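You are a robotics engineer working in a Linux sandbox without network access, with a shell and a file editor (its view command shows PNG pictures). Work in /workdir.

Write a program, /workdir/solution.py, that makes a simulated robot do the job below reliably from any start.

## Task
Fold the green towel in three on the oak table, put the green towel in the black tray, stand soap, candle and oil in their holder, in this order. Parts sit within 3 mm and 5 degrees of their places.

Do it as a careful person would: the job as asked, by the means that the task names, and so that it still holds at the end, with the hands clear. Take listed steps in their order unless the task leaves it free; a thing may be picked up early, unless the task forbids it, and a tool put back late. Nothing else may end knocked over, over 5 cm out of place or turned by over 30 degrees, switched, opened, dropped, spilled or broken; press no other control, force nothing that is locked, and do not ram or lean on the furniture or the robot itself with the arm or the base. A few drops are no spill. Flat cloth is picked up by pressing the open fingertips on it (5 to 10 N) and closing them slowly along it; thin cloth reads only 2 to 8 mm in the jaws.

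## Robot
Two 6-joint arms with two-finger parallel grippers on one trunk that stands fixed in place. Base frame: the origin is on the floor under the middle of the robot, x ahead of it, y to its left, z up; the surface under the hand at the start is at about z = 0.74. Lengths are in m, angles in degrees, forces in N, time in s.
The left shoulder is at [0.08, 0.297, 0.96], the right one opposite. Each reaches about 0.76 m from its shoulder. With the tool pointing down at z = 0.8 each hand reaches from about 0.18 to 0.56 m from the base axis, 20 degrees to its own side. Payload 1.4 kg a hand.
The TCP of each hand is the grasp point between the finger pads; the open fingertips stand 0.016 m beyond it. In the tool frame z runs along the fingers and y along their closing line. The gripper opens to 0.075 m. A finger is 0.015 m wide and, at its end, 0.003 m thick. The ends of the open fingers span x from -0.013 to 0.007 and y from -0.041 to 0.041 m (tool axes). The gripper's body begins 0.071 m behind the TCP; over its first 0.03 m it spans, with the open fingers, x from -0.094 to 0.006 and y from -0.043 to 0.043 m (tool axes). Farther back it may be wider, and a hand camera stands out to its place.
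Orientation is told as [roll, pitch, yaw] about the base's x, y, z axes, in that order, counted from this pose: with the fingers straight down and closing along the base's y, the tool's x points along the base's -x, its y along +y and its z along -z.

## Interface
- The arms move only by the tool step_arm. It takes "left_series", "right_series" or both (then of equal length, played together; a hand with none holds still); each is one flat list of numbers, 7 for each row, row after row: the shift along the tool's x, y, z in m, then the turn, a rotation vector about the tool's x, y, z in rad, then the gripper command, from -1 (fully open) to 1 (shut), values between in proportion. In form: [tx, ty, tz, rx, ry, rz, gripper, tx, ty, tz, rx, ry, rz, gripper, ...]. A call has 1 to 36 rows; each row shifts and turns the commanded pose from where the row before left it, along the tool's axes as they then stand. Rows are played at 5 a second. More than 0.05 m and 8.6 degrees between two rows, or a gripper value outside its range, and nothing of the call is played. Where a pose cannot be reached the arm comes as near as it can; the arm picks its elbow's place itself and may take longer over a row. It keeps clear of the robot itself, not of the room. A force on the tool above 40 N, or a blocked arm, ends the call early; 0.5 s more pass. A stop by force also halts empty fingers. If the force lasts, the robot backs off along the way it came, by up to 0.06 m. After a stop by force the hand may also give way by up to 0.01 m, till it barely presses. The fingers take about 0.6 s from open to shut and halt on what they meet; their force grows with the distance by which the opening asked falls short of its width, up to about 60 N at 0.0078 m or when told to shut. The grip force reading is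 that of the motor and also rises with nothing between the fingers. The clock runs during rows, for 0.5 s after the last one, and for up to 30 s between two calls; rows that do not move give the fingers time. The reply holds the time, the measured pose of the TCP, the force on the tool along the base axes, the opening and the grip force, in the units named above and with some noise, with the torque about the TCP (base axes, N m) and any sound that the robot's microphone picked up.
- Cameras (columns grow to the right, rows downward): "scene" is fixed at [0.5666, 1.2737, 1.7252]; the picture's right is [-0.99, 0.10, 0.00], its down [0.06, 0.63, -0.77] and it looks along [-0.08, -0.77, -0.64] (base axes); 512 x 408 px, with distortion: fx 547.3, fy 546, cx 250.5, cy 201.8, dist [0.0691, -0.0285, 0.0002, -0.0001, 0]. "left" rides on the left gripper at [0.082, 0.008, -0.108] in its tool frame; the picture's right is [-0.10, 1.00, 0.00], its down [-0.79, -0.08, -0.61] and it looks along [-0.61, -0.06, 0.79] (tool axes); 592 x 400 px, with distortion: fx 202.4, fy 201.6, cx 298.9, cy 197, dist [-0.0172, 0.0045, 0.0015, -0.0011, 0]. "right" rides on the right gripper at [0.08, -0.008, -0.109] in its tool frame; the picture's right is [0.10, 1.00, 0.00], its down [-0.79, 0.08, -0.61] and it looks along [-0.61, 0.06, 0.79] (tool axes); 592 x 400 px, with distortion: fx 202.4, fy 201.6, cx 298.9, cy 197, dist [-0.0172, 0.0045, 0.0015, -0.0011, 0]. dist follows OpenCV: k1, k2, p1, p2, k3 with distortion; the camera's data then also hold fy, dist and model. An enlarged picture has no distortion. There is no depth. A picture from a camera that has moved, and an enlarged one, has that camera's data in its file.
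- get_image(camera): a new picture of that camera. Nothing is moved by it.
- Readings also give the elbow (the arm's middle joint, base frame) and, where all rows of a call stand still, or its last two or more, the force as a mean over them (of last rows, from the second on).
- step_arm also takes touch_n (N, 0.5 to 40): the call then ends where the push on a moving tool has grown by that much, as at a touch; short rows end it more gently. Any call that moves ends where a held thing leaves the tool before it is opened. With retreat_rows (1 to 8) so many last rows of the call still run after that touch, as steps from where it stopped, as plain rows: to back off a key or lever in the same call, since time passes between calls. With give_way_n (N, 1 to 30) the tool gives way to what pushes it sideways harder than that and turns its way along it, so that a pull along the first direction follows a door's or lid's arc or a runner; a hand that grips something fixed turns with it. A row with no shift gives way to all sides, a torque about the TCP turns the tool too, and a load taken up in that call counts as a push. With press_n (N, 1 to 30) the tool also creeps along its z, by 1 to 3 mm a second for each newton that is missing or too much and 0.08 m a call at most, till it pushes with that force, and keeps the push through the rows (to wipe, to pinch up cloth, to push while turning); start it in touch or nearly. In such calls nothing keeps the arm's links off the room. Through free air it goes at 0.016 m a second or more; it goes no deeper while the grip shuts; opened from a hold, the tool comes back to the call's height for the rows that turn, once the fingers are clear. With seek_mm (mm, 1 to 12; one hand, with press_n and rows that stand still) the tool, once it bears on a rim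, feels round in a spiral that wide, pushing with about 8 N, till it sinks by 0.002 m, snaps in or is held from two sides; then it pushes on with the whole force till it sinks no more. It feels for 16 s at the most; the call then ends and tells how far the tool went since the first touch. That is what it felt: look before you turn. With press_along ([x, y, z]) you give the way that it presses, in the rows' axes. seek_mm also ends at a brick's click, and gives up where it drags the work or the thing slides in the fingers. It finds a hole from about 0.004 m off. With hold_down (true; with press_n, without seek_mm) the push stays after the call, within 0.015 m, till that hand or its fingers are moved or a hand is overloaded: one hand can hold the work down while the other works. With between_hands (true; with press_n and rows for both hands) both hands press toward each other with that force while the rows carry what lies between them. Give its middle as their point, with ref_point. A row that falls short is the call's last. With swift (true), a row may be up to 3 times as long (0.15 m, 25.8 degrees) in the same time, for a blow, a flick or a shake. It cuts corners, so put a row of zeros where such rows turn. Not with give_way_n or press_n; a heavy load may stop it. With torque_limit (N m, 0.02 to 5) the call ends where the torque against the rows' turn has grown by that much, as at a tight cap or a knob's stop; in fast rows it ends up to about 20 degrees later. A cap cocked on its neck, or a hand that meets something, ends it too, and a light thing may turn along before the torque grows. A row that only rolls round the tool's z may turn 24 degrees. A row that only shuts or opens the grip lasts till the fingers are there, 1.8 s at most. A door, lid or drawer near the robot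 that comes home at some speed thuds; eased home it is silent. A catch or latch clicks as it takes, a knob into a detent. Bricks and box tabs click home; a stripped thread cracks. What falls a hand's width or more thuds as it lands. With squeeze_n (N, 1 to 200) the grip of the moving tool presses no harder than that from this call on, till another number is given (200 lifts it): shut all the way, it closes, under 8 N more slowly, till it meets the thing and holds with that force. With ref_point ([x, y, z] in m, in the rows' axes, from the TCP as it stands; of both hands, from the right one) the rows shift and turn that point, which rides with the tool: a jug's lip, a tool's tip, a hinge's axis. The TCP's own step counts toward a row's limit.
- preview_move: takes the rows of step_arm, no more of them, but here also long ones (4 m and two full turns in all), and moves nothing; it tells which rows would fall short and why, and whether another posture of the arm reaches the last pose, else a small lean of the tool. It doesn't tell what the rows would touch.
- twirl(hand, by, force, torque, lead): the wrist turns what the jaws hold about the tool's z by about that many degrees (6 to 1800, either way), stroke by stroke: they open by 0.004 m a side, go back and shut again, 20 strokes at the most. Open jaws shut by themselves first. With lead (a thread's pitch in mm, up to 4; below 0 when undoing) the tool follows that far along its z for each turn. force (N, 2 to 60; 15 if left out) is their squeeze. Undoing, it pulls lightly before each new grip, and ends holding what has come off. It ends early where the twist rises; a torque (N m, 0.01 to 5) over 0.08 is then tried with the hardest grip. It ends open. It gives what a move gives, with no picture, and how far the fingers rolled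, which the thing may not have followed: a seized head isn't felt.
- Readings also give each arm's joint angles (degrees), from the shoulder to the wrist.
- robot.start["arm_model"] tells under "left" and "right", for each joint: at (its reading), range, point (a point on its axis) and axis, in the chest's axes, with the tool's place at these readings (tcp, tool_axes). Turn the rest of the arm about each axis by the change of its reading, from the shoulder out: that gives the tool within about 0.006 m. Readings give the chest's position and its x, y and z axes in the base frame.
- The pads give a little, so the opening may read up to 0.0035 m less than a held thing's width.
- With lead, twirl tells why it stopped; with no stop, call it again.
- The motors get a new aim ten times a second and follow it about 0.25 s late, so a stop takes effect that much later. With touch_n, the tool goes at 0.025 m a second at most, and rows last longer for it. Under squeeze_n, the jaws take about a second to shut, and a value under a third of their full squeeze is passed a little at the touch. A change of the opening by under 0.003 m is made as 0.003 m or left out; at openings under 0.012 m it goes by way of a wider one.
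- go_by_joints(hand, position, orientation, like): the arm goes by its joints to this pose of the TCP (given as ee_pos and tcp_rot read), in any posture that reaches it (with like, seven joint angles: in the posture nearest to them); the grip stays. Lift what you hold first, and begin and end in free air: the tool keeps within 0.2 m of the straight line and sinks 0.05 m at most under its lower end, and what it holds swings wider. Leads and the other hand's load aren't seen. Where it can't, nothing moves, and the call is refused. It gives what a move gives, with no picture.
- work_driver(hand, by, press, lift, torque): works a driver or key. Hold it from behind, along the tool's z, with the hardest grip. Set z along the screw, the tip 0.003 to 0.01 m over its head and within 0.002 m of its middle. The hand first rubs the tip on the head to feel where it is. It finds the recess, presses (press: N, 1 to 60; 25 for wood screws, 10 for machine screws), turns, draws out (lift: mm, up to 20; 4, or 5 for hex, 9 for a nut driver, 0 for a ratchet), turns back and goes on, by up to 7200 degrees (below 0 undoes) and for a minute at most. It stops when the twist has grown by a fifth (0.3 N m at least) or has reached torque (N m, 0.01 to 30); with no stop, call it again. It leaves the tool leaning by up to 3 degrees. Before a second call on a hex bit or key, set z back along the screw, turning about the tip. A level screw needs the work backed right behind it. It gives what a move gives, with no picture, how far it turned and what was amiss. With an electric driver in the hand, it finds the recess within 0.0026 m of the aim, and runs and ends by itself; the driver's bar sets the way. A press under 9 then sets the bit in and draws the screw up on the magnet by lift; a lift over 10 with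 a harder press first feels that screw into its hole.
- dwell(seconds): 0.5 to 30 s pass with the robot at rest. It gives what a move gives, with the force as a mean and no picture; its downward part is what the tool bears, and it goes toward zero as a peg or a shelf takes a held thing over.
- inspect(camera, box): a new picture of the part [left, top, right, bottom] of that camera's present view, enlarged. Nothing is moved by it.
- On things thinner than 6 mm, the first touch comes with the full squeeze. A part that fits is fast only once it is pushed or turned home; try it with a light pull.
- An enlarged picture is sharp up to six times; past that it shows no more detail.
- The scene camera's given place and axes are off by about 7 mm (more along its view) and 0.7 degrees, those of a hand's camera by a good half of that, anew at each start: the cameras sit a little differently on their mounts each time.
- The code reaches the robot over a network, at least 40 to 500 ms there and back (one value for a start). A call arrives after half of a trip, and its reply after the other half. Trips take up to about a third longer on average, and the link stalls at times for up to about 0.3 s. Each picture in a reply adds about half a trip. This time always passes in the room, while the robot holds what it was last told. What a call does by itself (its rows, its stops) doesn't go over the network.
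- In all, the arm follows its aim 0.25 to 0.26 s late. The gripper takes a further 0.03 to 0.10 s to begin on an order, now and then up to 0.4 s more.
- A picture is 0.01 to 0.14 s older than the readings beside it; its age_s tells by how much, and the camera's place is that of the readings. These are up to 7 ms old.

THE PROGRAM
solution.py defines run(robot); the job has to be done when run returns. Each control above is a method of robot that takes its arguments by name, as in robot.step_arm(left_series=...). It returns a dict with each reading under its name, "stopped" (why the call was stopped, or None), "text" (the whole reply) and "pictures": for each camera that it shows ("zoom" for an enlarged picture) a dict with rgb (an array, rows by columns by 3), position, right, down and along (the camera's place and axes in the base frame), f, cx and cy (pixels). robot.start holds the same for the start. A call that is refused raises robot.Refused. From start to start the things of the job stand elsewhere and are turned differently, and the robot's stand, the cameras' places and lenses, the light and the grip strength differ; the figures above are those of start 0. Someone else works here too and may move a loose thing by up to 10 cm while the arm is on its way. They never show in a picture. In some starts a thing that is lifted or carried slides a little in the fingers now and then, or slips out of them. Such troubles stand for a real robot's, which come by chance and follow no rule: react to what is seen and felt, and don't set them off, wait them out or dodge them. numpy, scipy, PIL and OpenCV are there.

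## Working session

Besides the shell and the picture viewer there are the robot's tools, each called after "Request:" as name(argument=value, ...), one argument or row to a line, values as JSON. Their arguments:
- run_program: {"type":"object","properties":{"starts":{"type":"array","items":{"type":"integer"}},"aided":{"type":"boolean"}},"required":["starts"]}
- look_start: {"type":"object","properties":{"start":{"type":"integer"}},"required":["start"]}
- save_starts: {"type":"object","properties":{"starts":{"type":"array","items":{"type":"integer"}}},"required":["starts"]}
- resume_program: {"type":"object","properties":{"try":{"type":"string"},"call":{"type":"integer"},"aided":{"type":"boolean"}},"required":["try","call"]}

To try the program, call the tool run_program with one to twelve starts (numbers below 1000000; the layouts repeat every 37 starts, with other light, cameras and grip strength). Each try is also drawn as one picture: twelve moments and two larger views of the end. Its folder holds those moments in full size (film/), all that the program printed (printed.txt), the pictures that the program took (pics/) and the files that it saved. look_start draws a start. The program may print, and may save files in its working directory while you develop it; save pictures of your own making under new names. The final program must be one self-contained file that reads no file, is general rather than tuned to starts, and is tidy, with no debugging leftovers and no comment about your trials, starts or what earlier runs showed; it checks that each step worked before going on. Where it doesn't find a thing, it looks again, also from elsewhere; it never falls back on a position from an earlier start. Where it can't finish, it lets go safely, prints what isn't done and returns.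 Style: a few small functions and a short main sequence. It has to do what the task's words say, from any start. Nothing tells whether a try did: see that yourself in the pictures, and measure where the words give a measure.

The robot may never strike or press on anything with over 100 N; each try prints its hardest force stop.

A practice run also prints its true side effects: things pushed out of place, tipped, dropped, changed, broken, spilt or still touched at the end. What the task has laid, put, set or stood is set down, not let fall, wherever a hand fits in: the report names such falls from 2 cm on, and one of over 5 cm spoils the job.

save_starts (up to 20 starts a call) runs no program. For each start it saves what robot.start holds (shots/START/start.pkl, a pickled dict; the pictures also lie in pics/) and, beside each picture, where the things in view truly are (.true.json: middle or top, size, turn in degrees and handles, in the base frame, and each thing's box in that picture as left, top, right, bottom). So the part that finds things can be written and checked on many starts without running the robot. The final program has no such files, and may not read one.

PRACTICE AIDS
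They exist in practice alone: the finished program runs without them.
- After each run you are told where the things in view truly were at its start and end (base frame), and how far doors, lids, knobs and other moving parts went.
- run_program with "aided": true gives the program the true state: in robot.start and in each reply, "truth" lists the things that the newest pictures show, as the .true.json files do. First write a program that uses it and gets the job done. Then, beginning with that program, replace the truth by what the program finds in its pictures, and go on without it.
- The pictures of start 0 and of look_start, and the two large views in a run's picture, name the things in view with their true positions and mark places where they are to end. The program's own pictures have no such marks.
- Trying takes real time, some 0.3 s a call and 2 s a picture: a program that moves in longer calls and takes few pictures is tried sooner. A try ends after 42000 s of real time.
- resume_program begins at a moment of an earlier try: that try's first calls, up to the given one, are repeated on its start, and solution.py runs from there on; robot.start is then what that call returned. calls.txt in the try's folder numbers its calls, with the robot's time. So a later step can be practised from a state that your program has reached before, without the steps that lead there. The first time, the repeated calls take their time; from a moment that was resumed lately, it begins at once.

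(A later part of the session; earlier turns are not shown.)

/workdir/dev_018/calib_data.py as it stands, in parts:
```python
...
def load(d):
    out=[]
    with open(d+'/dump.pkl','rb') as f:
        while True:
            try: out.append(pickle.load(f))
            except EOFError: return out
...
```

```bash
cd /workdir && cat dev/p7_fold.py dev/p9_main.py dev/dbg.py dev/x8.py dev/build.sh
```

```text
# ---------------------------------------------------------------- folding

TRAILING = [(0.1, 0.16), (0.02, 0.34), (-0.06, 0.5)], [(-0.06, 0.47), (0.0, 0.42), (0.14, 0.29), (0.21, 0.17), (0.2, 0.05)]
RAISING = [(0.08, 0.16), (0.14, 0.32), (0.2, 0.5)]
FIRST_LAYER = [(0.2, 0.48), (0.13, 0.43), (0.0, 0.31), (-0.04, 0.28)]
UPPER_LAYERS = [(0.02, 0.27), (0.12, 0.2), (0.19, 0.12), (0.12, 0.13), (0.05, 0.07), (0.02, 0.025)]


def lift_heap(cell):
    """Pinch the sharpest tip of the towel and hang the towel from it; returns the arm that holds it."""
    plan = towel_plan(cell)
    park(*cell.arms)
    choices = [(tip.bluntness + 0.5 * (1 + T[2, 2]) + 0.05 * arm.side, arm, tip) for arm in cell.arms for tip in plan.tips
               for T in [pinch_pose(cell, arm, tip.point + 0.032 * tip.inward, azimuth(tip.inward), 90)] if T is not None]
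    if not choices:
        raise Failed("the towel is out of reach")
    _, arm, tip = min(choices, key=lambda entry: entry[0])
    show_plan(cell, plan, 'heap', [tip.point]) #D
    pinch_tip(cell, arm, tip, 90)
    middle = plan.box[0][:3, 3]
    route = [arm.tip + 0.06 * UP, at(0.8 * middle + 0.2 * HANG, 1.0), at(0.6 * middle + 0.4 * HANG, 1.28), HANG]
    carry({arm: route}, {arm: arm.bearing(HANG)}, rest=4)
    return arm


def take_diagonal(cell, holder):
    """Pass the towel from hand to hand till they hold opposite corners; returns the span between them."""
    for _ in range(8):
        span, arm = take_lowest(cell, holder), holder.other
        log('SPAN', arm.name[0], round(span, 3), round(1000 * arm.width, 1), grips(cell)) #D
        if not holds_cloth(holder):
            raise Failed("the towel slipped out of the hand")
        if not holds_cloth(arm):
            set_jaws([arm], WIDEST)
        elif span > 0.47:
            return span
        else:
            hand_over(cell, holder, span)
            holder = arm
    raise Failed("no opposite corners of the towel were caught")


def lay_flaps(cell, span):
    """Lay the towel down by its diagonal, so that the corners which hang from it trail toward the robot."""
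    left, right = cell.arms
    yaw = azimuth(cell.lane[:3, 0])
    across = (span - 0.005) * heading(yaw / 2 - np.pi / 2)
    way = apply(cell.lane, [[u, 0.14, z] for u, z in ((-0.04, 1.1), (-0.04, 1.0), (0.05, 0.88), (0.12, 0.81), (0.17, 0.76))])
    carry({left: [(left.tip + way[0]) / 2 + [0, 0.03, 0], way[0]], right: [(right.tip + way[0] + across) / 2, way[0] + across]},
          {left: yaw - rad(90), right: yaw + rad(70)}, rest=1)
    carry({left: way, right: np.maximum(way + 0.99 * across, [0, -1, 0.78])}, step=0.025)
    let_go(right)


def take_short_edge(cell):
    """Get two corners of a short edge into the hands, from however the towel lies."""
    lay_flaps(cell, take_diagonal(cell, lift_heap(cell)))
    held, axes = cell.left.tip, cell.lane[:3, :3]
    plan = towel_plan(cell, held + axes @ [-0.16, -0.18, 0])
    tip = plan.corner_near(held + axes @ [-0.19, -0.15, 0], axes[:, 0], 0.13)
    show_plan(cell, plan, 'flaps', [tip.point] if tip else []); save_state(cell, 'flaps') #D
    if tip is None or not holds_cloth(cell.left):
        raise Failed("no second corner of the towel lies open")
    pinch_tip(cell, cell.right, tip, 45, lean=8)
    log('AB', grips(cell)) #D


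def lead_edge(cell, lane, way, span, step=0.025, rest=0):
    """Carry the edge between the hands along the lane, through pairs of distance and height."""
    yaws = {arm: azimuth(lane[:3, 0]) - arm.side * rad(45) for arm in cell.arms}
    carry({arm: apply(lane, [[u, arm.side * span / 2, TABLE + h] for u, h in way]) for arm in cell.arms}, yaws, step, rest)
    if not all(holds_cloth(arm) for arm in cell.arms):
        raise Failed("a corner of the towel slipped out of the fingers")


def free_edge(plan, lane, u, way):
    """The left and right corner of the towel's edge that lies across the lane, facing one way along it; or None."""
    tips = [plan.corner_near(apply(lane, [u, side * WIDTH / 2, 0]), lane[:3, :3] @ [-way, -side, 0], 0.12) for side in (1, -1)]
    log('EDGE', [(1000 * apply(inverse(lane), t.point)[:2]).round().astype(int).tolist() + [round(t.bluntness, 2)] if t else None for t in tips], None in tips or round(norm(tips[0].point - tips[1].point), 3)) #D
    return None if None in tips or norm(tips[0].point - tips[1].point) < 0.2 else tips


def change_ends(cell, span):
    """Lay the towel down with its free edge flat, and take the corners of that edge; returns their span."""
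    lead_edge(cell, cell.lane, TRAILING[0], span, 0.035, rest=4)
    corners(cell, 'hang1', apply(cell.lane, [0, 0, 1.0]), 0.4) #D
    lead_edge(cell, cell.lane, TRAILING[1], span)
    let_go(*cell.arms)
    plan = towel_plan(cell, apply(cell.lane, [0.02, 0, 0]))
    tips = free_edge(plan, cell.lane, -0.03, -1)
    show_plan(cell, plan, 'open', [t.point for t in tips or []]); save_state(cell, 'open') #D
    if tips is None:
        raise Failed("no edge of the towel lies open")
    park(*cell.arms)
    for arm, tip in zip(cell.arms, tips):
        pinch_tip(cell, arm, tip, 30, lean=16)
    log('CD', grips(cell), round(norm(cell.left.tip - cell.right.tip), 3)) #D
    return norm(cell.left.tip - cell.right.tip)


def lay_first_layer(cell, span):
    """Lay the lower third of the hanging towel down; returns the lane that fits it, or None if it lies badly."""
    lead_edge(cell, cell.lane, RAISING, span, 0.035, rest=4)
    corners(cell, 'hang2', apply(cell.lane, [0.2, 0, 1.0]), 0.4) #D
    lead_edge(cell, cell.lane, FIRST_LAYER, span, rest=1)
    middle = apply(cell.lane, [PANEL, 0, TABLE])
    plan = Plan(cell, [cell.scene.zoom(cell.scene.look(), middle + ring(0.25, 0))], middle, 0.27)
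    tips = free_edge(plan, cell.lane, PANEL, 1)
    show_plan(cell, plan, 'first', [t.point for t in tips or []]) #D
    if tips is None:
        return None
    edge = tips[0].point - tips[1].point
    lane = upright(at(tips[1].point + edge / 2, 0), azimuth(edge) - np.pi / 2) @ pose([-PANEL, 0, 0])
    fits = abs(norm(edge) - WIDTH) < 0.025 and norm(turn_between(lane, cell.lane)) < 0.3 and norm((lane - cell.lane)[:3, 3]) < 0.06
    return lane if fits else None


def folded_towel(cell, middle):
    """Pose of the towel, if it lies folded in three."""
    plan = towel_plan(cell, middle, 0.25)
    T, size = plan.box
    show_plan(cell, plan, 'pack'); log('PACK', size.round(3), round(plan.area / size.prod(), 2), pack_truth(cell)) #D
    if not (abs(size[0] - WIDTH) < 0.04 and abs(size[1] - PANEL) < 0.045 and plan.area > 0.82 * size.prod()):
        raise Failed("the towel does not lie folded in three")
    return T


def fold_towel(cell):
    """Fold the towel in three by laying it down to and fro; returns its pose."""
    take_short_edge(cell)
    span = 0.22
    for _ in range(3):
        span = change_ends(cell, span)
        lane = lay_first_layer(cell, span) if span > 0.22 else None
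        if lane is not None:
            save_state(cell, 'first') #D
            lead_edge(cell, lane, UPPER_LAYERS, span)
            let_go(*cell.arms)
            return folded_towel(cell, apply(lane, [PANEL / 2, 0, 0]))
    raise Failed("the towel does not lie down straight")


def lay_in_tray(cell, T):
    """Pinch the folded towel in its middle and set it down along the tray."""
    arm = cell.right
    grip = pinch_pose(cell, arm, at(T[:3, 3], TABLE + 0.014), azimuth(T[:3, 1]), 0)
    if grip is None:
        raise Failed("the folded towel is out of reach")
    arm.opening = 0.07
    travel({arm: arm.raised(grip, TABLE + 0.05)})
    pinch(arm, grip, 0.07, 9)
    log('MID', round(1000 * arm.width, 1)) #D
    carry({arm: [at(arm.tip, TABLE + 0.08)]}); corners(cell, 'up1', arm.tip, 0.2) #D
    carry({arm: [at(arm.tip, TABLE + 0.19)]}, step=0.02); corners(cell, 'up2', arm.tip - 0.1 * UP, 0.2) #D
    goal = cell.tray.T[:3, 3]
    yaw = arm.bearing(goal) + wrap(azimuth(cell.tray.T[:3, 1]) - arm.bearing(goal), np.pi)
    carry({arm: [at((arm.tip + goal) / 2, TABLE + 0.2), at(goal, TABLE + 0.19)]}, {arm: yaw}, step=0.025, rest=3)
    corners(cell, 'over', arm.tip - 0.1 * UP, 0.25) #D
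    carry({arm: [at(goal, TABLE + 0.1)]}, step=0.015); corners(cell, 'down', goal, 0.25) #D
    carry({arm: [at(goal, TABLE + 0.025)]}, step=0.015)
    set_jaws([arm], 0.07)
    move({arm: [shifted(arm.T, 0.02 * UP), arm.raised(arm.T, CLEAR)]})
    T = folded_towel(cell, goal)


def put_down(cell):
    """Lay down in the lane what still hangs from a hand, and open both."""
    lower, upper = sorted(cell.arms, key=lambda arm: (holds_cloth(arm), arm.tip[2]))
    try:
        set_jaws([lower], WIDEST)
        if holds_cloth(upper) and upper.tip[2] > TABLE + 0.06:
            park(lower)
            over = apply(cell.lane, [0.06, -0.03, 0])
            carry({upper: [at(over, np.clip(upper.tip[2], 0.95, 1.3)), at(over, 1.0), at(over, TABLE + 0.06)]})
    finally:
        set_jaws(cell.arms, WIDEST)


# ---------------------------------------------------------------- the job

def clear_lane(cell, again):
    """Choose where to fold, and set the items that stand there aside."""
    if again:
        find_loose_items(cell, True)
    plan = towel_plan(cell)
    cell.lane, cell.heap = choose_lane(cell), plan.grid[::6, ::6][plan.mask[::6, ::6]] + 0.04 * UP
    log('LANE', cell.lane[:2, 3], round(np.degrees(azimuth(cell.lane[:3, 0])))) #D
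    for item in sorted((cell.things[name] for name in ITEMS), key=lambda item: -item.middle[1]):
        if in_the_way(cell.lane, item.middle):
            set_aside(cell, item, True)
    cell.heap = cell.heap[:0]


def do_towel(cell, again):
    try:
        lay_in_tray(cell, fold_towel(cell))
    except Failed:
        put_down(cell)
        raise


def do_item(name):
    def step(cell, again):
        find_loose_items(cell, again)
        stand_in_holder(cell, cell.things[name])
    return step


def persist(cell, step, tries):
    """Try a step till it works; between the tries the hands are opened and taken away."""
    for attempt in range(tries):
        try:
            return step(cell, attempt > 0)
        except Failed as trouble:
            log('FAILED', trouble, [x.name for x in traceback.extract_tb(trouble.__traceback__)][1:]); corners(cell, 'fail', [0.45, 0, 0.8], 0.5) #D
            set_jaws(cell.arms, WIDEST, squeeze_n=200)
    raise Failed("it failed too often")


# ---- development harness (not part of the final program)
import sys, time, pickle, traceback, os
np.set_printoptions(precision=3, suppress=True, linewidth=220)
NAMES={'table':'oak table','tray':'black tray','holder':'stone holder','soap':'guest soap','candle':'votive candle','oil':'bath oil','towel':'green towel'}
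class Spy:
    def __init__(s, robot):
        s.r, s.start, s.Refused, s.n, s.truth, s.t0 = robot, robot.start, robot.Refused, 0, {}, time.time()
        s.note(robot.start)
    def note(s, r):
        for t in r.get('truth', []) or []: s.truth[t['name']] = t
    def __getattr__(s, name):
        def call(**kw):
            t = time.time(); r = getattr(s.r, name)(**kw); s.n += 1; s.note(r)
            if 'time' in r and 'left_ee_pos' in r:
                arms = [a for a in ('left', 'right') if a + '_series' in kw]
                extra = [l for l in r['text'].split('\n') if not l.startswith(('left', 'right', 'chest', 'time', 'stopped'))]
                print('  #%d t=%.0f/%.0f' % (s.n, r['time'], time.time() - s.t0), *['%s%d %s w%.1f F%s' % (a[0].upper(), len(kw[a + '_series']) // 7, np.array(r[a + '_ee_pos']), 1000 * r[a + '_grip_width'], np.round(r[a + '_ft_force']).astype(int)) for a in arms],
                      {k: v for k, v in kw.items() if 'series' not in k} or '', (r['stopped'] or '')[:110], extra or '')
            return r
        return call
def log(*a): print(*a)
def save_state(cell, tag):
    d = dict(n=cell.robot.n, read=[a.read[:3, 3] for a in cell.arms], first=cell.scene.first, errors=[c.errors for c in (cell.left, cell.right, cell.scene)], things={k: t.T for k, t in cell.things.items()},
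             opening=[a.opening for a in cell.arms], start=cell.robot.start, extra=getattr(cell, 'extra', {}), lane=cell.lane, seated={i.name: T for i, T in cell.seated.items()})
    pickle.dump(d, open('state_%s.pkl' % tag, 'wb')); pickle.dump(d, open('state_%s.%d.pkl' % (tag, cell.robot.n), 'wb')); print('STATE', tag, 'call', cell.robot.n)
def load_state(robot, tag):
    """Find the saved state that belongs to this resumed moment."""
    import glob
    now = robot.start
    for f in sorted(glob.glob('/workdir/runs/*/state_%s.*pkl' % tag), reverse=True):
        d = pickle.load(open(f, 'rb'))
        if 'read' not in d or max(norm(p - now[a + '_ee_pos']) for p, a in zip(d['read'], ('left', 'right'))) > 0.0006: continue
        print('loaded', f)
        robot.start = d['start']; cell = Cell(robot); robot.n = d['n']
        for c, e in zip((cell.left, cell.right, cell.scene), d['errors']): c.errors = e
        for k, T in d['things'].items(): cell.things[k].T = T
        for a, o in zip(cell.arms, d['opening']): a.take(now); a.opening = o
        cell.extra, cell.lane, cell.seated = d['extra'], d.get('lane'), {cell.things[n]: T for n, T in d.get('seated', {}).items()}
        return cell
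def truth(cell, name):
    return cell.robot.truth.get(NAMES[name])
def mine(cell, p):
    """True points in the calibrated frame."""
    return apply(upright(0, cell.scene.errors[6]), p) + getattr(cell, 'extra', {}).get('gauge', 0)
def report_things(cell):
    cell.extra['gauge'] = 0
    cell.extra['gauge'] = at(np.mean([cell.things[n].T[:3, 3] - mine(cell, truth(cell, n)['centre']) for n in ('soap', 'candle')], 0), 0)
    for n, t in cell.things.items():
        k = truth(cell, n) or (cell.robot.truth.get('guest tray') if n == 'tray' else None)
        if k and t.T is not None:
            print('   ', n, ((t.T[:2, 3] - mine(cell, k.get('centre', k.get('top')))[:2]) * 1000).round(1),
                  round(wrap(np.degrees(azimuth(t.T[:3, 0]) - cell.scene.errors[6]) - k['yaw'] - (90 if n in ('table', 'tray') else 0), 360 if n == 'holder' else 180), 1))
def img8(v): return np.ascontiguousarray((np.clip(v.rgb if hasattr(v, 'rgb') else v, 0, 1) * 255).astype(np.uint8))
SHOT = [0]
def shot(im, tag):
    SHOT[0] += 1; cv2.imwrite('dbg_%02d_%s.png' % (SHOT[0], tag), (im if getattr(im, 'dtype', 0) == np.uint8 else img8(im))[..., ::-1])
def run(robot):
    sys.stdout = open('log.txt', 'w', buffering=1)
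    try: experiment(Spy(robot))
    except Exception: traceback.print_exc(file=sys.stdout); print('EXC', file=sys.stderr)
def corners(cell, tag=None, c=None, size=0.36):
    v = cell.scene.look()
    t = truth(cell, 'towel')
    k = mine(cell, np.array(t['own_corners'])) if t else np.zeros((0, 3))
    if tag:
        m = np.array(c)
        z = cell.scene.zoom(v, [m + d for d in ring(size, 0, count=8) * 0.8] + [m + [0, 0, 0.1]]); im = img8(z)
        for i, p in enumerate(z.pixels(k)): cv2.putText(im, str(i), tuple(np.clip(p, -999, 999).astype(int)), 0, 0.5, (255, 0, 0), 1)
        shot(im, tag)
    return k
def handshot(arm, tag):
    shot(img8(arm.look())[:300, 100:490].copy(), tag)
def show_plan(cell, plan, tag, marks=()):
    """Top view: robot at the bottom, its left on the left."""
    v = plan.views[-1]; im = img8(sample(v.rgb, v.pixels(plan.grid)))
    cv2.drawContours(im, cv2.findContours(plan.mask.astype(np.uint8), cv2.RETR_LIST, cv2.CHAIN_APPROX_NONE)[0], -1, (0, 0, 255), 1)
    px = lambda p: tuple(int(round(a)) for a in plan.cell_of(p))
    for tip in plan.tips: cv2.line(im, px(tip.point), px(tip.point + 0.03 * tip.inward), (0, 255, 255), 1)
    for p in marks: cv2.circle(im, px(p), 7, (255, 255, 255), 1)
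    t = truth(cell, 'towel')
    if t:
        for i, p in enumerate(mine(cell, np.array(t['own_corners']))): cv2.circle(im, px(p), 2, (255, 0, 0) if p[2] < 0.76 else (255, 0, 255), -1)
    shot(np.ascontiguousarray(im.transpose(1, 0, 2)[::-1, ::-1]), tag)
def true_pose(cell, thing):
    k = truth(cell, thing.name)
    if k and 'gauge' in cell.extra: return upright(mine(cell, k.get('centre', k.get('top'))), rad(k.get('yaw', 0)) + cell.scene.errors[6])
def true_error(cell, thing):
    T = true_pose(cell, thing)
    if T is not None: return np.r_[1000 * (thing.middle - T[:3, 3]), wrap(np.degrees(azimuth(thing.T[:3, 0]) - azimuth(T[:3, 0])), 180) * (thing.name in ('soap', 'holder'))].round(1)
def true_in_holder(cell, item):
    H, T = true_pose(cell, cell.holder), true_pose(cell, item)
    if T is not None:
        R = inverse(H) @ T; return item.name, (1000 * (R[:2, 3] - SEATS[item.name])).round(1), round(T[2, 3] - item.size[2] / 2 - TABLE, 4), round(wrap(np.degrees(azimuth(R[:3, 0])), 180), 1)
def show_fit(view, things, tag):
    im = img8(view); im[view.hidden] //= 2
    for t in things:
        loops = [t.outline(view)] + (RIMS if t.name == 'holder' else [])
        for l in loops: cv2.polylines(im, [(np.clip(view.pixels(apply(t.T, l)), -1e4, 1e4) * 16).round().astype(np.int32)], True, (0, 255, 255), 1, cv2.LINE_AA, 4)
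    shot(im, tag)
def tauten(cell, n=10):
    L, R = cell.arms; pulls = []; d = unit(at(L.tip - R.tip, 0)); out = []
    for i in range(n):
        r = cell.robot.step_arm(left_series=[*(L.read[:3, :3].T @ d * 0.004), 0, 0, 0, 1] + [0, 0, 0, 0, 0, 0, 1], right_series=[*(R.read[:3, :3].T @ d * -0.004), 0, 0, 0, 1] + [0, 0, 0, 0, 0, 0, 1])
        L.take(r); R.take(r); pulls.append((np.array(r['right_ft_force']) - r['left_ft_force']) @ d / 2)
        out.append('%.3f:%.1f' % (norm(L.tip - R.tip), pulls[-1]))
        if pulls[-1] > min(pulls) + 3.5: break
    print('tauten', *out)
    return norm(L.tip - R.tip)
def attempt(f, *a):
    try: return f(*a) or True
    except Failed as e: print('FAILED', f.__name__, e, [x.name for x in traceback.extract_tb(e.__traceback__)][1:])
def grips(cell):
    if 'truth' not in cell.robot.start: return ''
    k = corners(cell); out = []
    for a in cell.arms:
        d = np.linalg.norm(k - a.tip, axis=1); out.append('%s:c%d@%d' % (a.name[0], d.argmin(), 1000 * d.min()))
    return ' '.join(out)
def pack_truth(cell):
    t = truth(cell, 'towel')
    if not t: return ''
    k = mine(cell, np.array(t['own_corners'])); lo = k[np.argsort(k[:, 2])[:2]]; e = lo[0] - lo[1]; F = upright(at(lo.mean(0), TABLE), azimuth(e))
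    k = apply(inverse(F), k[np.argsort(k[:, 2])]); k[:, 1] = abs(k[:, 1])
    return (1000 * k).round().astype(int).tolist(), t['lies_open'], t['top_z']
def dump(cell, tag, view, thing):
    with open('views.pkl', 'ab') as f:
        pickle.dump(dict(tag=tag, name=thing.name, rgb=(np.clip(view.rgb, 0, 1) * 255).astype(np.uint8), T=view.T, f=view.f, c=view.c, hidden=np.packbits(view.hidden), hand=view.hand, things={k: t.T for k, t in cell.things.items()}, true=true_pose(cell, thing), raw=truth(cell, thing.name)), f)
def experiment(robot):
    cell = Cell(robot); cell.extra = {}
    get_bearings(cell)
    if 'truth' in robot.start: report_things(cell)
    save_state(cell, 'cal')
    persist(cell, clear_lane, 3); save_state(cell, 'clear')
    attempt(persist, cell, do_towel, 2); save_state(cell, 'items')
    for n in ITEMS: attempt(persist, cell, do_item(n), 3)
    park(*cell.arms)
#!/bin/bash
cd /workdir; cat dev/p[0-9]_*.py dev/dbg.py dev/$1.py > solution.py; python -m py_compile solution.py
```

```bash
cd /workdir && cat dev/p8_items.py; cat dev/show.py dev/lg.sh dev/off.py
```

```text
# ---------------------------------------------------------------- handling the items

GRIP_HEIGHT = {"soap": 0.042, "candle": 0.04, "oil": 0.044}
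LIFT, SQUEEZE = 0.07, 20
Hold = namedtuple("Hold", "cost T width")
Transfer = namedtuple("Transfer", "cost arm pick place")


def strain(arm, T, opening, obstacles):
    """How awkward a pose is for picking or placing; infinite if it is out of reach or too near to something."""
    if abs(T[2, 1]) > 0.1 or T[2, 2] > -0.4 or not (arm.reaches(T, 7) and arm.reaches(shifted(T, LIFT * UP), 5)):
        return np.inf
    gap = min(clearance(T, opening, obstacles), lowest_point(T) - TABLE + 0.003)
    if gap < 0.004:
        return np.inf
    q, slack = joints_for(arm.shoulder, T)
    return 3 * (1 + T[2, 2]) + max(0, 1 - gap / 0.015) + max(0, 1 - slack / 25) + 0.05 * abs(q[5])


def blocks_view(T, point, obstacles):
    """Whether something stands between a hand's camera and a point."""
    sight = np.linspace(point, apply(T, CAMERA_PLACE), 12)[3:]
    return distance.cdist(sight, obstacles).min() < 0.012


def best_holds(cell, arm, item, T, spare):
    """For each kind of grip, the least awkward hold on an item in some pose, with the jaws so much wider than it."""
    holds, obstacles = {}, cell.obstacles(item)
    obstacles = obstacles[np.argsort(np.linalg.norm(obstacles - T[:3, 3], axis=1))[:700]]
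    for yaw, tilt in product(range(0, 360, 90 if item.name == "soap" else 15), range(-60, 61, 5)):
        grip = pose(GRIP_HEIGHT[item.name] * UP, tool(rad(yaw), rad(tilt))) @ pose(-0.008 * UP * (abs(tilt) > 40))
        width = item.size[1 if yaw % 180 == 0 else 0]
        cost = strain(arm, T @ grip, min(width + spare, WIDEST), obstacles) + 10 * width - min(tilt, 0) / 30
        if cost < holds.get((tilt, width), [np.inf])[0]:
            cost += 0.4 * blocks_view(T @ grip, T[:3, 3], obstacles)
            holds[tilt, width] = min(holds.get((tilt, width), (np.inf,)), Hold(cost, T @ grip, width), key=lambda hold: hold[0])
    return holds


def best_transfer(cell, item, start, goal):
    """The best way to take an item from one pose to another with one grip; None if there is none."""
    choices = []
    for arm in cell.arms:
        if max(norm(T[:3, 3] - arm.shoulder) for T in (start, goal)) < 0.8:
            picks, places = best_holds(cell, arm, item, start, 0.025), best_holds(cell, arm, item, goal, 0.012)
            choices += [Transfer(picks[kind].cost + 1.5 * places[kind].cost, arm, picks[kind], places[kind])
                        for kind in picks if kind in places]
    return min(choices, key=lambda transfer: transfer.cost, default=None)


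def seat_of(cell, item):
    return cell.holder.T @ pose([*SEATS[item.name], PLATE])


def free_places(cell, item, keep_lane_free):
    """Places on the table with room for an item, the handiest first."""
    places = plan_grid(pose([0.4, 0.2, TABLE]), 0.6, 0.04).reshape(-1, 3)
    room = np.minimum(distance.cdist(places[:, :2], np.vstack([cell.obstacles(item), cell.heap])[:, :2]).min(1),
                      -outside(cell.table.T, TABLE_SIZE, places))
    good = (room > 0.05) & (outside(cell.tray.T, TRAY_SIZE, places) > 0) & ~(keep_lane_free & in_the_way(cell.lane, places))
    reach = np.min([np.linalg.norm((places - arm.shoulder)[:, :2], axis=1) for arm in cell.arms], axis=0)
    cost = np.linalg.norm(places - item.middle, axis=1) + 2 * np.abs(reach - 0.4) - 5 * np.minimum(room, 0.085)
    return [places[i] for i in np.argsort(cost) if good[i] and 0.25 < reach[i] < 0.6][:25]


def way_aside(cell, item, keep_lane_free):
    """A transfer to a free place on the table from which the item can go on to its seat."""
    for place in free_places(cell, item, keep_lane_free):
        for yaw in rad(range(0, 180 if item.name == "soap" else 1, 45)):
            T = upright(place, cell.left.bearing(place) + yaw)
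            transfer = best_transfer(cell, item, item.T, T)
            if transfer and best_transfer(cell, item, T, seat_of(cell, item)):
                return transfer
    raise Failed(f"the {item.name} is out of reach")


def close_view(cell, arm, thing, border=0.03):
    """An enlarged view of a thing from a hand, without the parts that other items hide."""
    view = arm.zoom(arm.look(), surroundings(thing, border))
    for item in (cell.things[name] for name in ITEMS):
        if item is not thing and (thing is cell.holder or norm(item.middle - view.T[:3, 3]) < norm(thing.middle - view.T[:3, 3])):
            view.hidden |= view.cover(item.points, 0.003 * view.scale(item.middle))
    return view


def pick(cell, item, transfer):
    """Look at an item from just above its hold, and take it; returns its pose in the hand."""
    arm, hold, before = transfer.arm, transfer.pick, item.T
    grip, arm.opening = inverse(before) @ hold.T, WIDEST
    park(arm.other)
    travel({arm: shifted(hold.T, LIFT * UP)}, rest=2)
    view = close_view(cell, arm, item)
    share = sharpen(item, view); show_fit(view, [item], 'pick'); log('pick', round(share, 2), (1000 * (item.T - before)[:2, 3]).round(1)); dump(cell, 'pick', view, item) #D
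    if share < 0.55 or norm((item.T - before)[:3, 3]) > 0.012:
        raise Failed(f"the {item.name} is not where it was")
    if item.name != "soap" and item.T[2, 2] > 0.5:
        item.T = pose(item.T[:3, 3], before[:3, :3])
    arm.opening = min(hold.width + 0.025, WIDEST)
    move({arm: [shifted(item.T @ grip, rise * UP) for rise in (0.035, 0.005)]}, step=0.02)
    settle(arm, item.T @ grip, 0.0015)
    play({arm: [(arm.read, 0)] * 3}, squeeze_n=SQUEEZE)
    if abs(arm.width - hold.width) > 0.006:
        raise Failed(f"the {item.name} is not between the fingers")
    held = inverse(arm.T) @ item.T
    return shifted(held, [0, -apply(held, GRIP_HEIGHT[item.name] * UP)[1], 0])


def bring(cell, arm, item, held, T):
    """Carry a held item to a pose, low over the table and rising over what is in the way."""
    obstacles = np.vstack([cell.obstacles(item), cell.heap])

    def lifted(U):
        for rise in np.arange(0, 0.2, 0.01):
            V = shifted(U, rise * UP)
            load = apply(V @ held, item.own_skin)
            if (min(load[:, 2].min(), lowest_point(V)) > TABLE + 0.018 and clearance(V, arm.width, obstacles) > 0.012
                    and distance.cdist(load, obstacles).min() > 0.018):
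                break
        return V

    goal = T @ inverse(held)
    ends = lifted(shifted(arm.T, 0.02 * UP)), lifted(goal)
    stations = [lifted(arm.eased(U)) for U in arm.arc(ends[1], ends[0], 24)]
    heights = ndimage.maximum_filter1d([U[2, 3] for U in [ends[0]] + stations], 3)
    stations = [arm.raised(shifted(U, (z - U[2, 3]) * UP), TABLE) for U, z in zip([ends[0]] + stations, heights)]
    move({arm: stations + [goal]}, step=0.025, rest=2)


def look_at_load(cell, arm, item, held):
    """See whether an item has slid in the fingers; returns its pose in the hand."""
    item.T = before = arm.T @ held
    view = close_view(cell, arm, item, 0.02)
    share = refine(item, view, (0.012, 0.006, 0.003), (0, 0, 0.01, 0, 0, 0)); show_fit(view, [item], 'held') #D
    sunk = before[2, 3] - item.T[2, 3]; item.T = before; log('load', round(share, 2), 'sunk', round(1000 * sunk, 1), 'true', true_error(cell, item)); dump(cell, 'held', view, item) #D
    item.T = shifted(before, -sunk * UP) if share > 0.5 and sunk > 0.003 else before
    return inverse(arm.T) @ item.T


def look_at_holder(cell, arm):
    before = cell.holder.T
    view = close_view(cell, arm, cell.holder, 0.02)
    share = refine(cell.holder, view, (0.012, 0.006, 0.003), (0.003, 0.003, 0, 0, 0, 0.03)); show_fit(view, [cell.holder], 'seat') #D
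    log('holder', round(share, 2), (1000 * (cell.holder.T - before)[:2, 3]).round(1), 'true', true_error(cell, cell.holder)); dump(cell, 'seat', view, cell.holder) #D
    for item, place in cell.seated.items():
        item.T = cell.holder.T @ place
    if share < 0.4:
        raise Failed("the holder is not where it was")


def feel_in(arm, T):
    """Lower a held item into a pose; where it lands on the rim, lift it and try a little to the side."""
    drift = np.zeros(3)
    for offset in np.vstack([np.zeros((2, 3)), ring(0.002, 0, count=6), ring(0.004, 0, count=10)]):
        settle(arm, shifted(T, offset - drift + 0.019 * UP), 0.0007)
        above = arm.T[:3, 3]
        press(arm, 4, [0] * 15)
        log('tap', (1000 * (above - T[:3, 3])).round(1), (1000 * (arm.T - T)[:3, 3]).round(1)) #D
        if arm.T[2, 3] - T[2, 3] < 0.0065:
            return
        drift = at(arm.T[:3, 3] - above, 0)
        move({arm: [shifted(arm.T, 0.016 * UP)]}, step=0.01)
    raise Failed("the item does not go into its seat")


def release(arm):
    set_jaws([arm], min(arm.width + 0.012, WIDEST), 3, squeeze_n=200)
    move({arm: [shifted(arm.T, 0.02 * UP), arm.raised(shifted(arm.T, LIFT * UP), TABLE)]}, step=0.02)


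def set_on_table(cell, arm, item, held, T):
    bring(cell, arm, item, held, shifted(T, 0.02 * UP))
    held = look_at_load(cell, arm, item, held)
    move({arm: [shifted(T, 0.006 * UP) @ inverse(held)]}, step=0.01, rest=1)
    press(arm, 3, [0] * 10)
    item.T = pose(at(apply(arm.T, held[:3, 3]), T[2, 3]), T[:3, :3])
    release(arm)


def set_aside(cell, item, keep_lane_free):
    transfer = way_aside(cell, item, keep_lane_free)
    goal = transfer.place.T @ inverse(transfer.pick.T) @ item.T
    log('ASIDE', item.name, transfer.arm.name, item.T[:2, 3], goal[:2, 3], 'tilt', round(np.degrees(np.arccos(-transfer.place.T[2, 2])))) #D
    set_on_table(cell, transfer.arm, item, pick(cell, item, transfer), goal)


def is_seated(cell, arm, item):
    """Whether a hand's camera sees an item standing in its seat."""
    seat = item.T = cell.holder.T @ cell.seated[item]
    view = close_view(cell, arm, item)
    share = refine(item, view, (0.012, 0.006, 0.003), (0.01, 0.01, 0, 0, 0, 0.05)); show_fit(view, [item], 'placed') #D
    off, item.T = norm((item.T - seat)[:3, 3]), seat
    log('SEATED', round(share, 2), round(1000 * off, 1), true_in_holder(cell, item)); dump(cell, 'placed', view, item) #D
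    return share > 0.5 and off < 0.005


def stand_in_holder(cell, item):
    transfer = best_transfer(cell, item, item.T, seat_of(cell, item))
    if transfer is None:
        set_aside(cell, item, False)
        transfer = best_transfer(cell, item, item.T, seat_of(cell, item))
    if transfer is None:
        raise Failed(f"the {item.name} cannot be brought to its seat")
    arm, origin = transfer.arm, item.T
    log('PLAN', item.name, arm.name, 'tilt', round(np.degrees(np.arccos(-transfer.place.T[2, 2]))), transfer.place.width, round(transfer.cost, 2)) #D
    place = inverse(cell.holder.T) @ transfer.place.T @ inverse(transfer.pick.T) @ item.T
    held = pick(cell, item, transfer)
    try:
        bring(cell, arm, item, held, shifted(cell.holder.T @ place, 0.035 * UP))
        held = look_at_load(cell, arm, item, held)
        look_at_holder(cell, arm)
        feel_in(arm, cell.holder.T @ place @ inverse(held))
    except Failed:
        if abs(arm.width - transfer.pick.width) < 0.006 and arm.opening == 0:
            set_on_table(cell, arm, item, held, origin)
        raise
    release(arm)
    cell.seated[item] = place
    if not is_seated(cell, arm, item):
        del cell.seated[item]
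        raise Failed(f"the {item.name} does not stand in its seat")


def examine(cell, item):
    """See from close by whether an item stands or has fallen over, and how."""
    arm = min(cell.arms, key=lambda arm: norm(item.middle - arm.shoulder))
    look_down(arm, item.middle, 0.2)
    view, fits = close_view(cell, arm, item, 0.06), []
    for item.T in resting_poses(item):
        fits.append((sharpen(item, view) + 0.1 * item.T[2, 2], item.T))
    item.T = max(fits, key=lambda entry: entry[0])[1]; show_fit(view, [item], 'examine'); log('examine', item.name, sorted(round(f[0], 2) for f in fits)[-4:], item.T[2, 2].round(1), true_error(cell, item)) #D


def find_loose_items(cell, closely):
    """Find the items that are not seated yet; after trouble, also the holder, and the items from close by."""
    loose = [cell.things[name] for name in ITEMS if cell.things[name] not in cell.seated]
    survey(cell, ["holder"] * (closely and not cell.seated) + [item.name for item in loose])
    for item in loose if closely else ():
        examine(cell, item)
import sys,glob,os,fnmatch
from PIL import Image, ImageDraw
# usage: show.py run[,run] 'pattern[,pattern]' w [cols] -> tmp/a.png ; one row per start
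runs=sys.argv[1].split(',');pats=sys.argv[2].split(',');w=int(sys.argv[3]);cols=int(sys.argv[4]) if len(sys.argv)>4 else 99
rows=[]
for r in runs:
    for d in sorted(glob.glob('/workdir/runs/%s*'%(r.zfill(3) if r.isdigit() else r))):
        fs=[f for f in sorted(glob.glob(d+'/dbg_*.png')) if any(fnmatch.fnmatch(os.path.basename(f)[4:-4].split('_',1)[1],p) for p in pats)]
        rows+=[fs[i:i+cols] for i in range(0,len(fs),cols)]
h=int(w*0.8);W=Image.new('RGB',(w*max(map(len,rows)),h*len(rows)))
for j,fs in enumerate(rows):
  for k,f in enumerate(fs):
    im=Image.open(f).convert('RGB');s=min(w/im.width,h/im.height);im=im.resize((int(im.width*s),int(im.height*s)),Image.LANCZOS);ImageDraw.Draw(im).text((3,3),f.split('/')[3].replace('start','s')+' '+os.path.basename(f)[4:-4],fill=(255,255,0));W.paste(im,(w*k,h*j))
W.save('/workdir/tmp/a.png');print(W.size)
#!/bin/bash
# lg.sh run [start] [from] [to]: compact log
cd /workdir; for d in runs/$(printf %03d $1)_start${2:-*}; do echo "=== $d"; sed -n "/${3:-STATE cal}/,/${4:-NEVER}/p" $d/log.txt | sed -E 's/^  (#[0-9]+) .*stopped in (row [0-9]+) \(([a-z]+) hand\): (.{0,28}).*/STOP \1 \2 \3 \4/' | grep -E -v "^  #|^    |^Traceback|^STATE|${X:-NEVER}" | cut -c1-170 | tr '\n' ';' | sed -E 's/TOWEL None/T/g; s/array|np.float64//g; s/, / /g; s/([^0-9])0\./\1./g; s/  */ /g; s/\[ /[/g; s/ \]/]/g'; echo; done
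# offline helpers
import glob
exec(''.join(open(f).read() for f in sorted(glob.glob('/workdir/dev/p[0-9]_*.py'))))
import pickle,json,time,sys
from PIL import Image
np.set_printoptions(precision=3,suppress=True,linewidth=220)
NAMES={'table':'oak table','tray':'black tray','holder':'stone holder','soap':'guest soap','candle':'votive candle','oil':'bath oil','towel':'green towel'}
def load(d):
    out=[]
    with open(d+'/dump.pkl','rb') as f:
        while True:
            try: out.append(pickle.load(f))
            except EOFError: return out
class Fake:
    def __init__(s,start): s.start=start
def img(v): return np.ascontiguousarray((np.clip(v.rgb,0,1)*255).astype(np.uint8))
def sheet(ims,cols,w,path='/workdir/tmp/a.png'):
    h=max(int(im.shape[0]*w/im.shape[1]) for im in ims);W=Image.new('RGB',(w*min(cols,len(ims)),h*((len(ims)+cols-1)//cols)))
    for k,im in enumerate(ims): W.paste(Image.fromarray(im).resize((w,int(im.shape[0]*w/im.shape[1])),Image.LANCZOS),(w*(k%cols),h*(k//cols)))
    W.save(path)
def draw(im,v,pts,col=(0,255,255),closed=True):
    cv2.polylines(im,[(np.clip(v.pixels(pts),-1e4,1e4)*16).round().astype(np.int32)],closed,col,1,cv2.LINE_AA,4)
def true_things(truth):
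    th=new_things();tr={t['name']:t for t in truth}
    for n,t in th.items():
        k=tr.get(NAMES[n]) or (tr.get('guest tray') if n=='tray' else None)
        if k: t.T=upright(at(k.get('centre',k.get('top')),TABLE),rad(k['yaw']+(90 if n in('table','tray') else 0)))
    return th
def picture(f):
    p=json.load(open(f[:-4]+'.json'));p['rgb']=np.asarray(Image.open(f).convert('RGB'));return p
def fake_cell(st): return Cell(Fake(pickle.load(open(f'/workdir/shots/{st}/start.pkl','rb'))))
def run_cell(d,tag='cal'):
    s=pickle.load(open(f'{d}/state_{tag}.pkl','rb')); c=Cell(Fake(s['start']))
    for cam,e in zip((c.left,c.right,c.scene),s['errors']): cam.errors=e
    for k,T in s['things'].items(): c.things[k].T=T
    return c
```

```bash
cd /workdir && python dev/show.py 20 'flaps,hang1,open' 300 && python -c "
import json
t=json.load(open('shots/3/pics/000_scene.true.json')) if __import__('os').path.exists('shots/3/pics/000_scene.true.json') else None
print([x for x in (t if isinstance(t,list) else t.get('things',t)) if 'towel' in str(x)][:1])"; ls shots/3 shots/3/pics
```

```text
(1800, 1440)
[{'name': 'green towel', 'centre': [0.495, 0.007, 0.765], 'corners': [[0.373, -0.042, 0.75], [0.59, -0.105, 0.757], [0.61, 0.006, 0.755], [0.396, 0.096, 0.749]], 'top_z': 0.808, 'own_corners': [[0.396, 0.096, 0.749], [0.494, 0.068, 0.743], [0.59, -0.105, 0.757], [0.513, 0.061, 0.745]], 'lies_open': 0.22, 'box': [211, 130, 290, 188]}]
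shots/3:
pics
start.pkl

shots/3/pics:
000_left.json
000_left.png
000_left.true.json
000_right.json
000_right.png
000_right.true.json
000_scene.json
000_scene.png
000_scene.true.json
```

View /workdir/tmp/a.png

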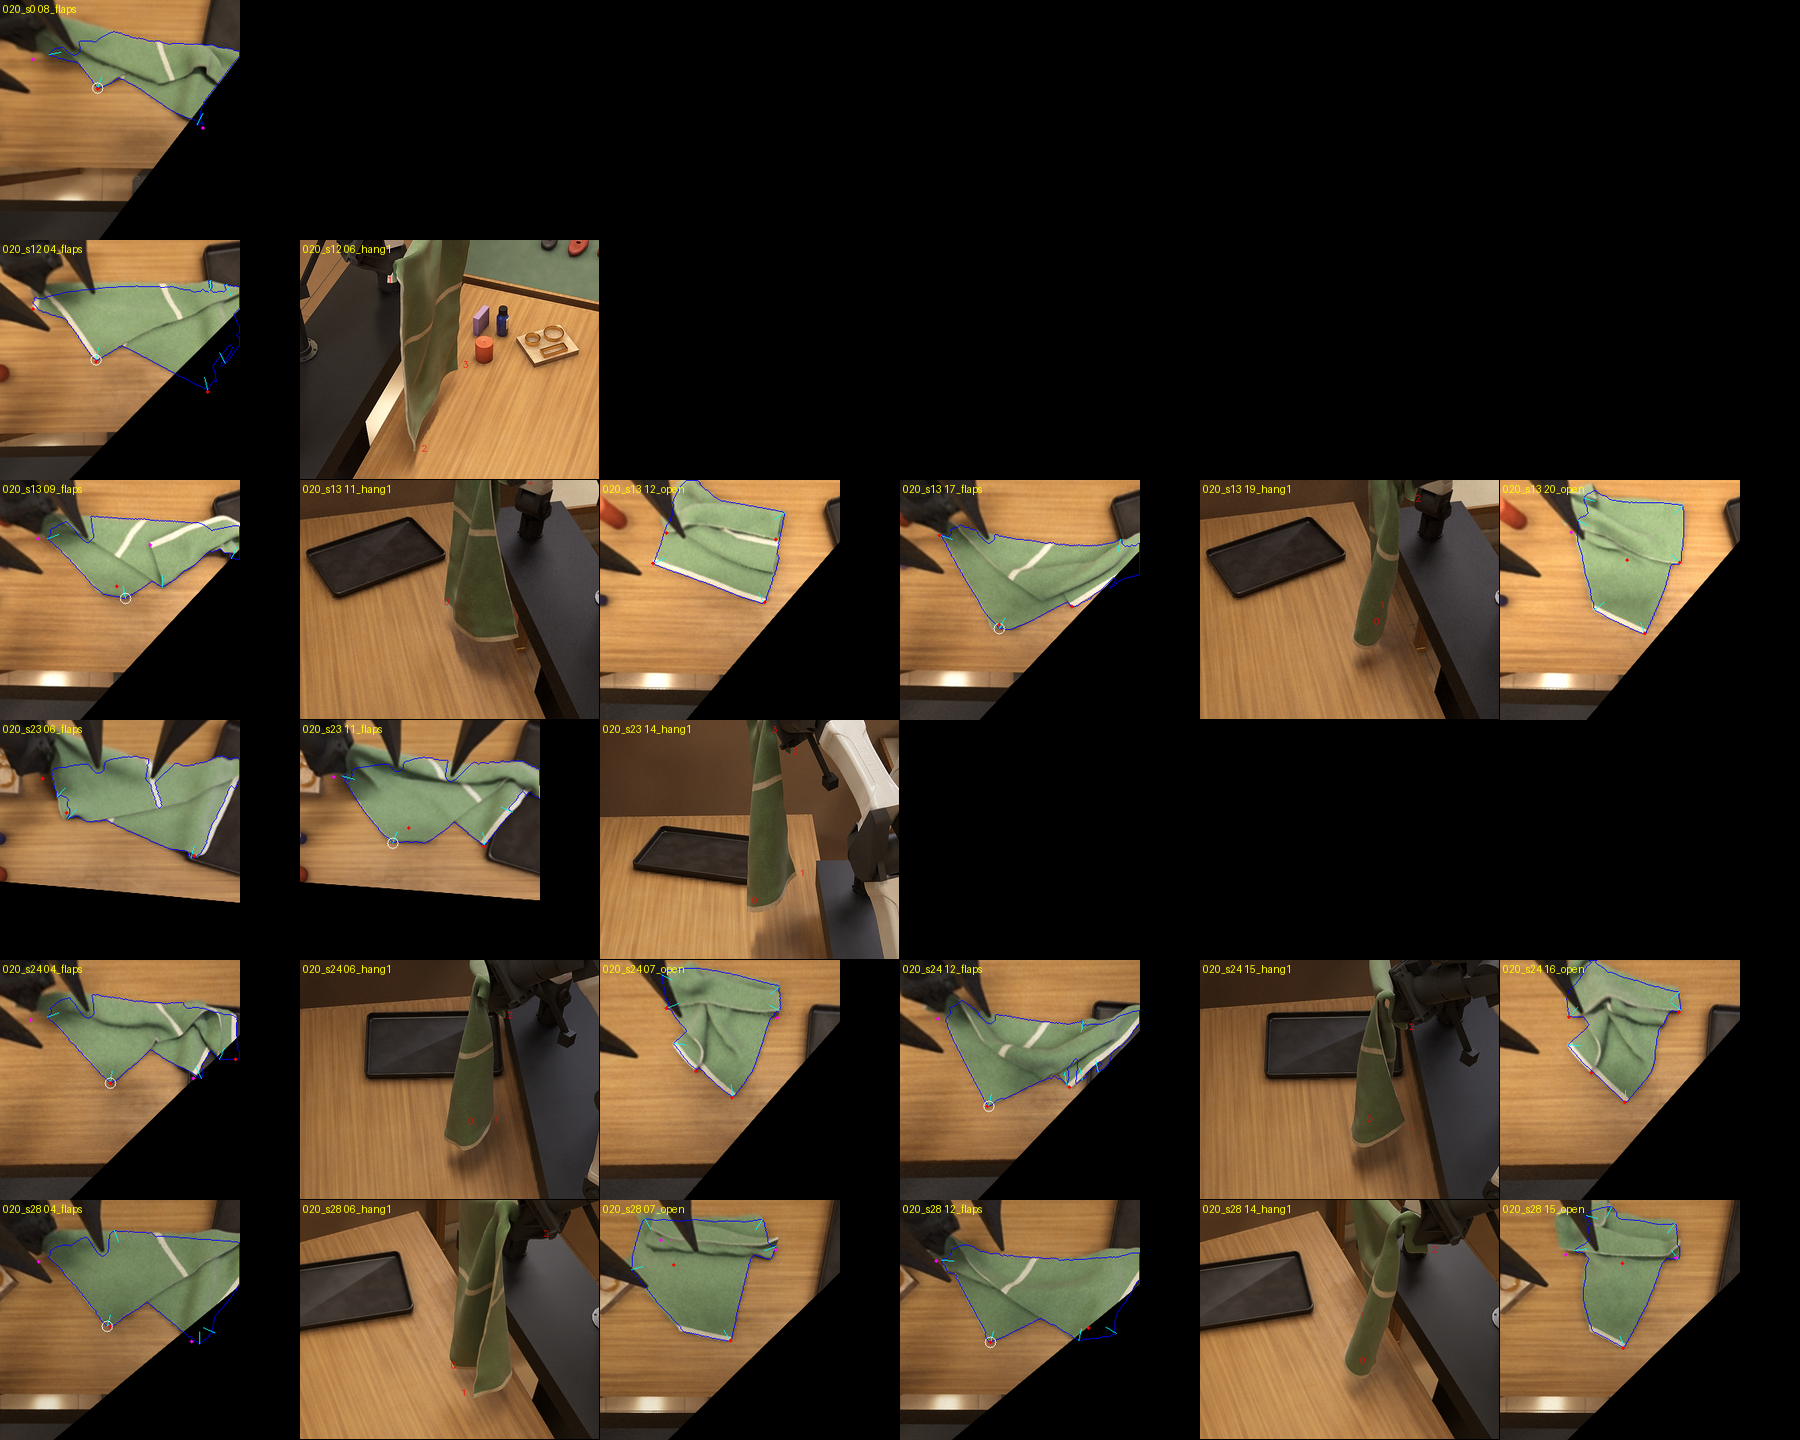

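```bash
cd /workdir && ls runs/018_start28 runs/018_start12 | tr '\n' ' '; grep -E "^  #" runs/020_start28/log.txt | awk 'NR%25==0' | cut -c1-40 | tr '\n' ' '; grep STATE runs/020_start*/log.txt | grep flaps; python dev/show.py 18 'flaps,hang*,open' 240 7
```

```text
runs/018_start12: calls.txt dbg_01_heap.png dbg_02_jaws.png dbg_03_shut.png dbg_04_flaps.png dbg_05_close.png dbg_06_fail.png dbg_07_heap.png dbg_08_fail.png dbg_09_fail.png film film.png log.txt pics printed.txt solution.py state_cal.pkl state_flaps.pkl state_items.pkl  runs/018_start28: calls.txt dbg_01_heap.png dbg_02_jaws.png dbg_03_shut.png dbg_04_flaps.png dbg_05_close.png dbg_06_fail.png dbg_07_heap.png dbg_08_jaws.png dbg_09_shut.png dbg_10_flaps.png dbg_11_close.png dbg_12_fail.png dbg_13_heap.png dbg_14_jaws.png dbg_15_shut.png dbg_16_jaws.png dbg_17_shut.png dbg_18_jaws.png dbg_19_shut.png dbg_20_flaps.png dbg_21_close.png dbg_22_close.png dbg_23_close.png dbg_24_hang2.png dbg_25_a1.png dbg_26_a2.png dbg_27_b1.png dbg_28_b2.png dbg_29_c1.png dbg_30_c2.png dbg_31_fold2.png dbg_32_folded.png dbg_33_pick.png dbg_34_held.png dbg_35_seat.png dbg_36_held.png dbg_37_seat.png dbg_38_placed.png dbg_39_pick.png dbg_40_pick.png dbg_41_held.png dbg_42_seat.png dbg_43_held.png dbg_44_seat.png dbg_45_placed.png dbg_46_pick.png dbg_47_held.png dbg_48_seat.png dbg_49_held.png dbg_50_seat.png dbg_51_placed.png film film.png log.txt pics printed.txt solution.py state_cal.pkl state_flaps.pkl state_folded.pkl state_hang.pkl state_items.pkl   #62 t=104/107 R18 [ 0.016 -0.556  1.03   #102 t=208/370 L21 [0.282 0.037 1.263]   #144 t=308/584 L18 [0.526 0.062 0.783]   #192 t=387/717 L2 [0.443 0.252 0.816]    #240 t=446/767 L2 [0.506 0.231 0.819]  runs/020_start0/log.txt:STATE flaps call 136
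runs/020_start12/log.txt:STATE flaps call 94
runs/020_start13/log.txt:STATE flaps call 134
runs/020_start13/log.txt:STATE flaps call 190
runs/020_start23/log.txt:STATE flaps call 114
runs/020_start23/log.txt:STATE flaps call 153
runs/020_start24/log.txt:STATE flaps call 95
runs/020_start24/log.txt:STATE flaps call 151
runs/020_start28/log.txt:STATE flaps call 95
runs/020_start28/log.txt:STATE flaps call 151
(960, 960)
```

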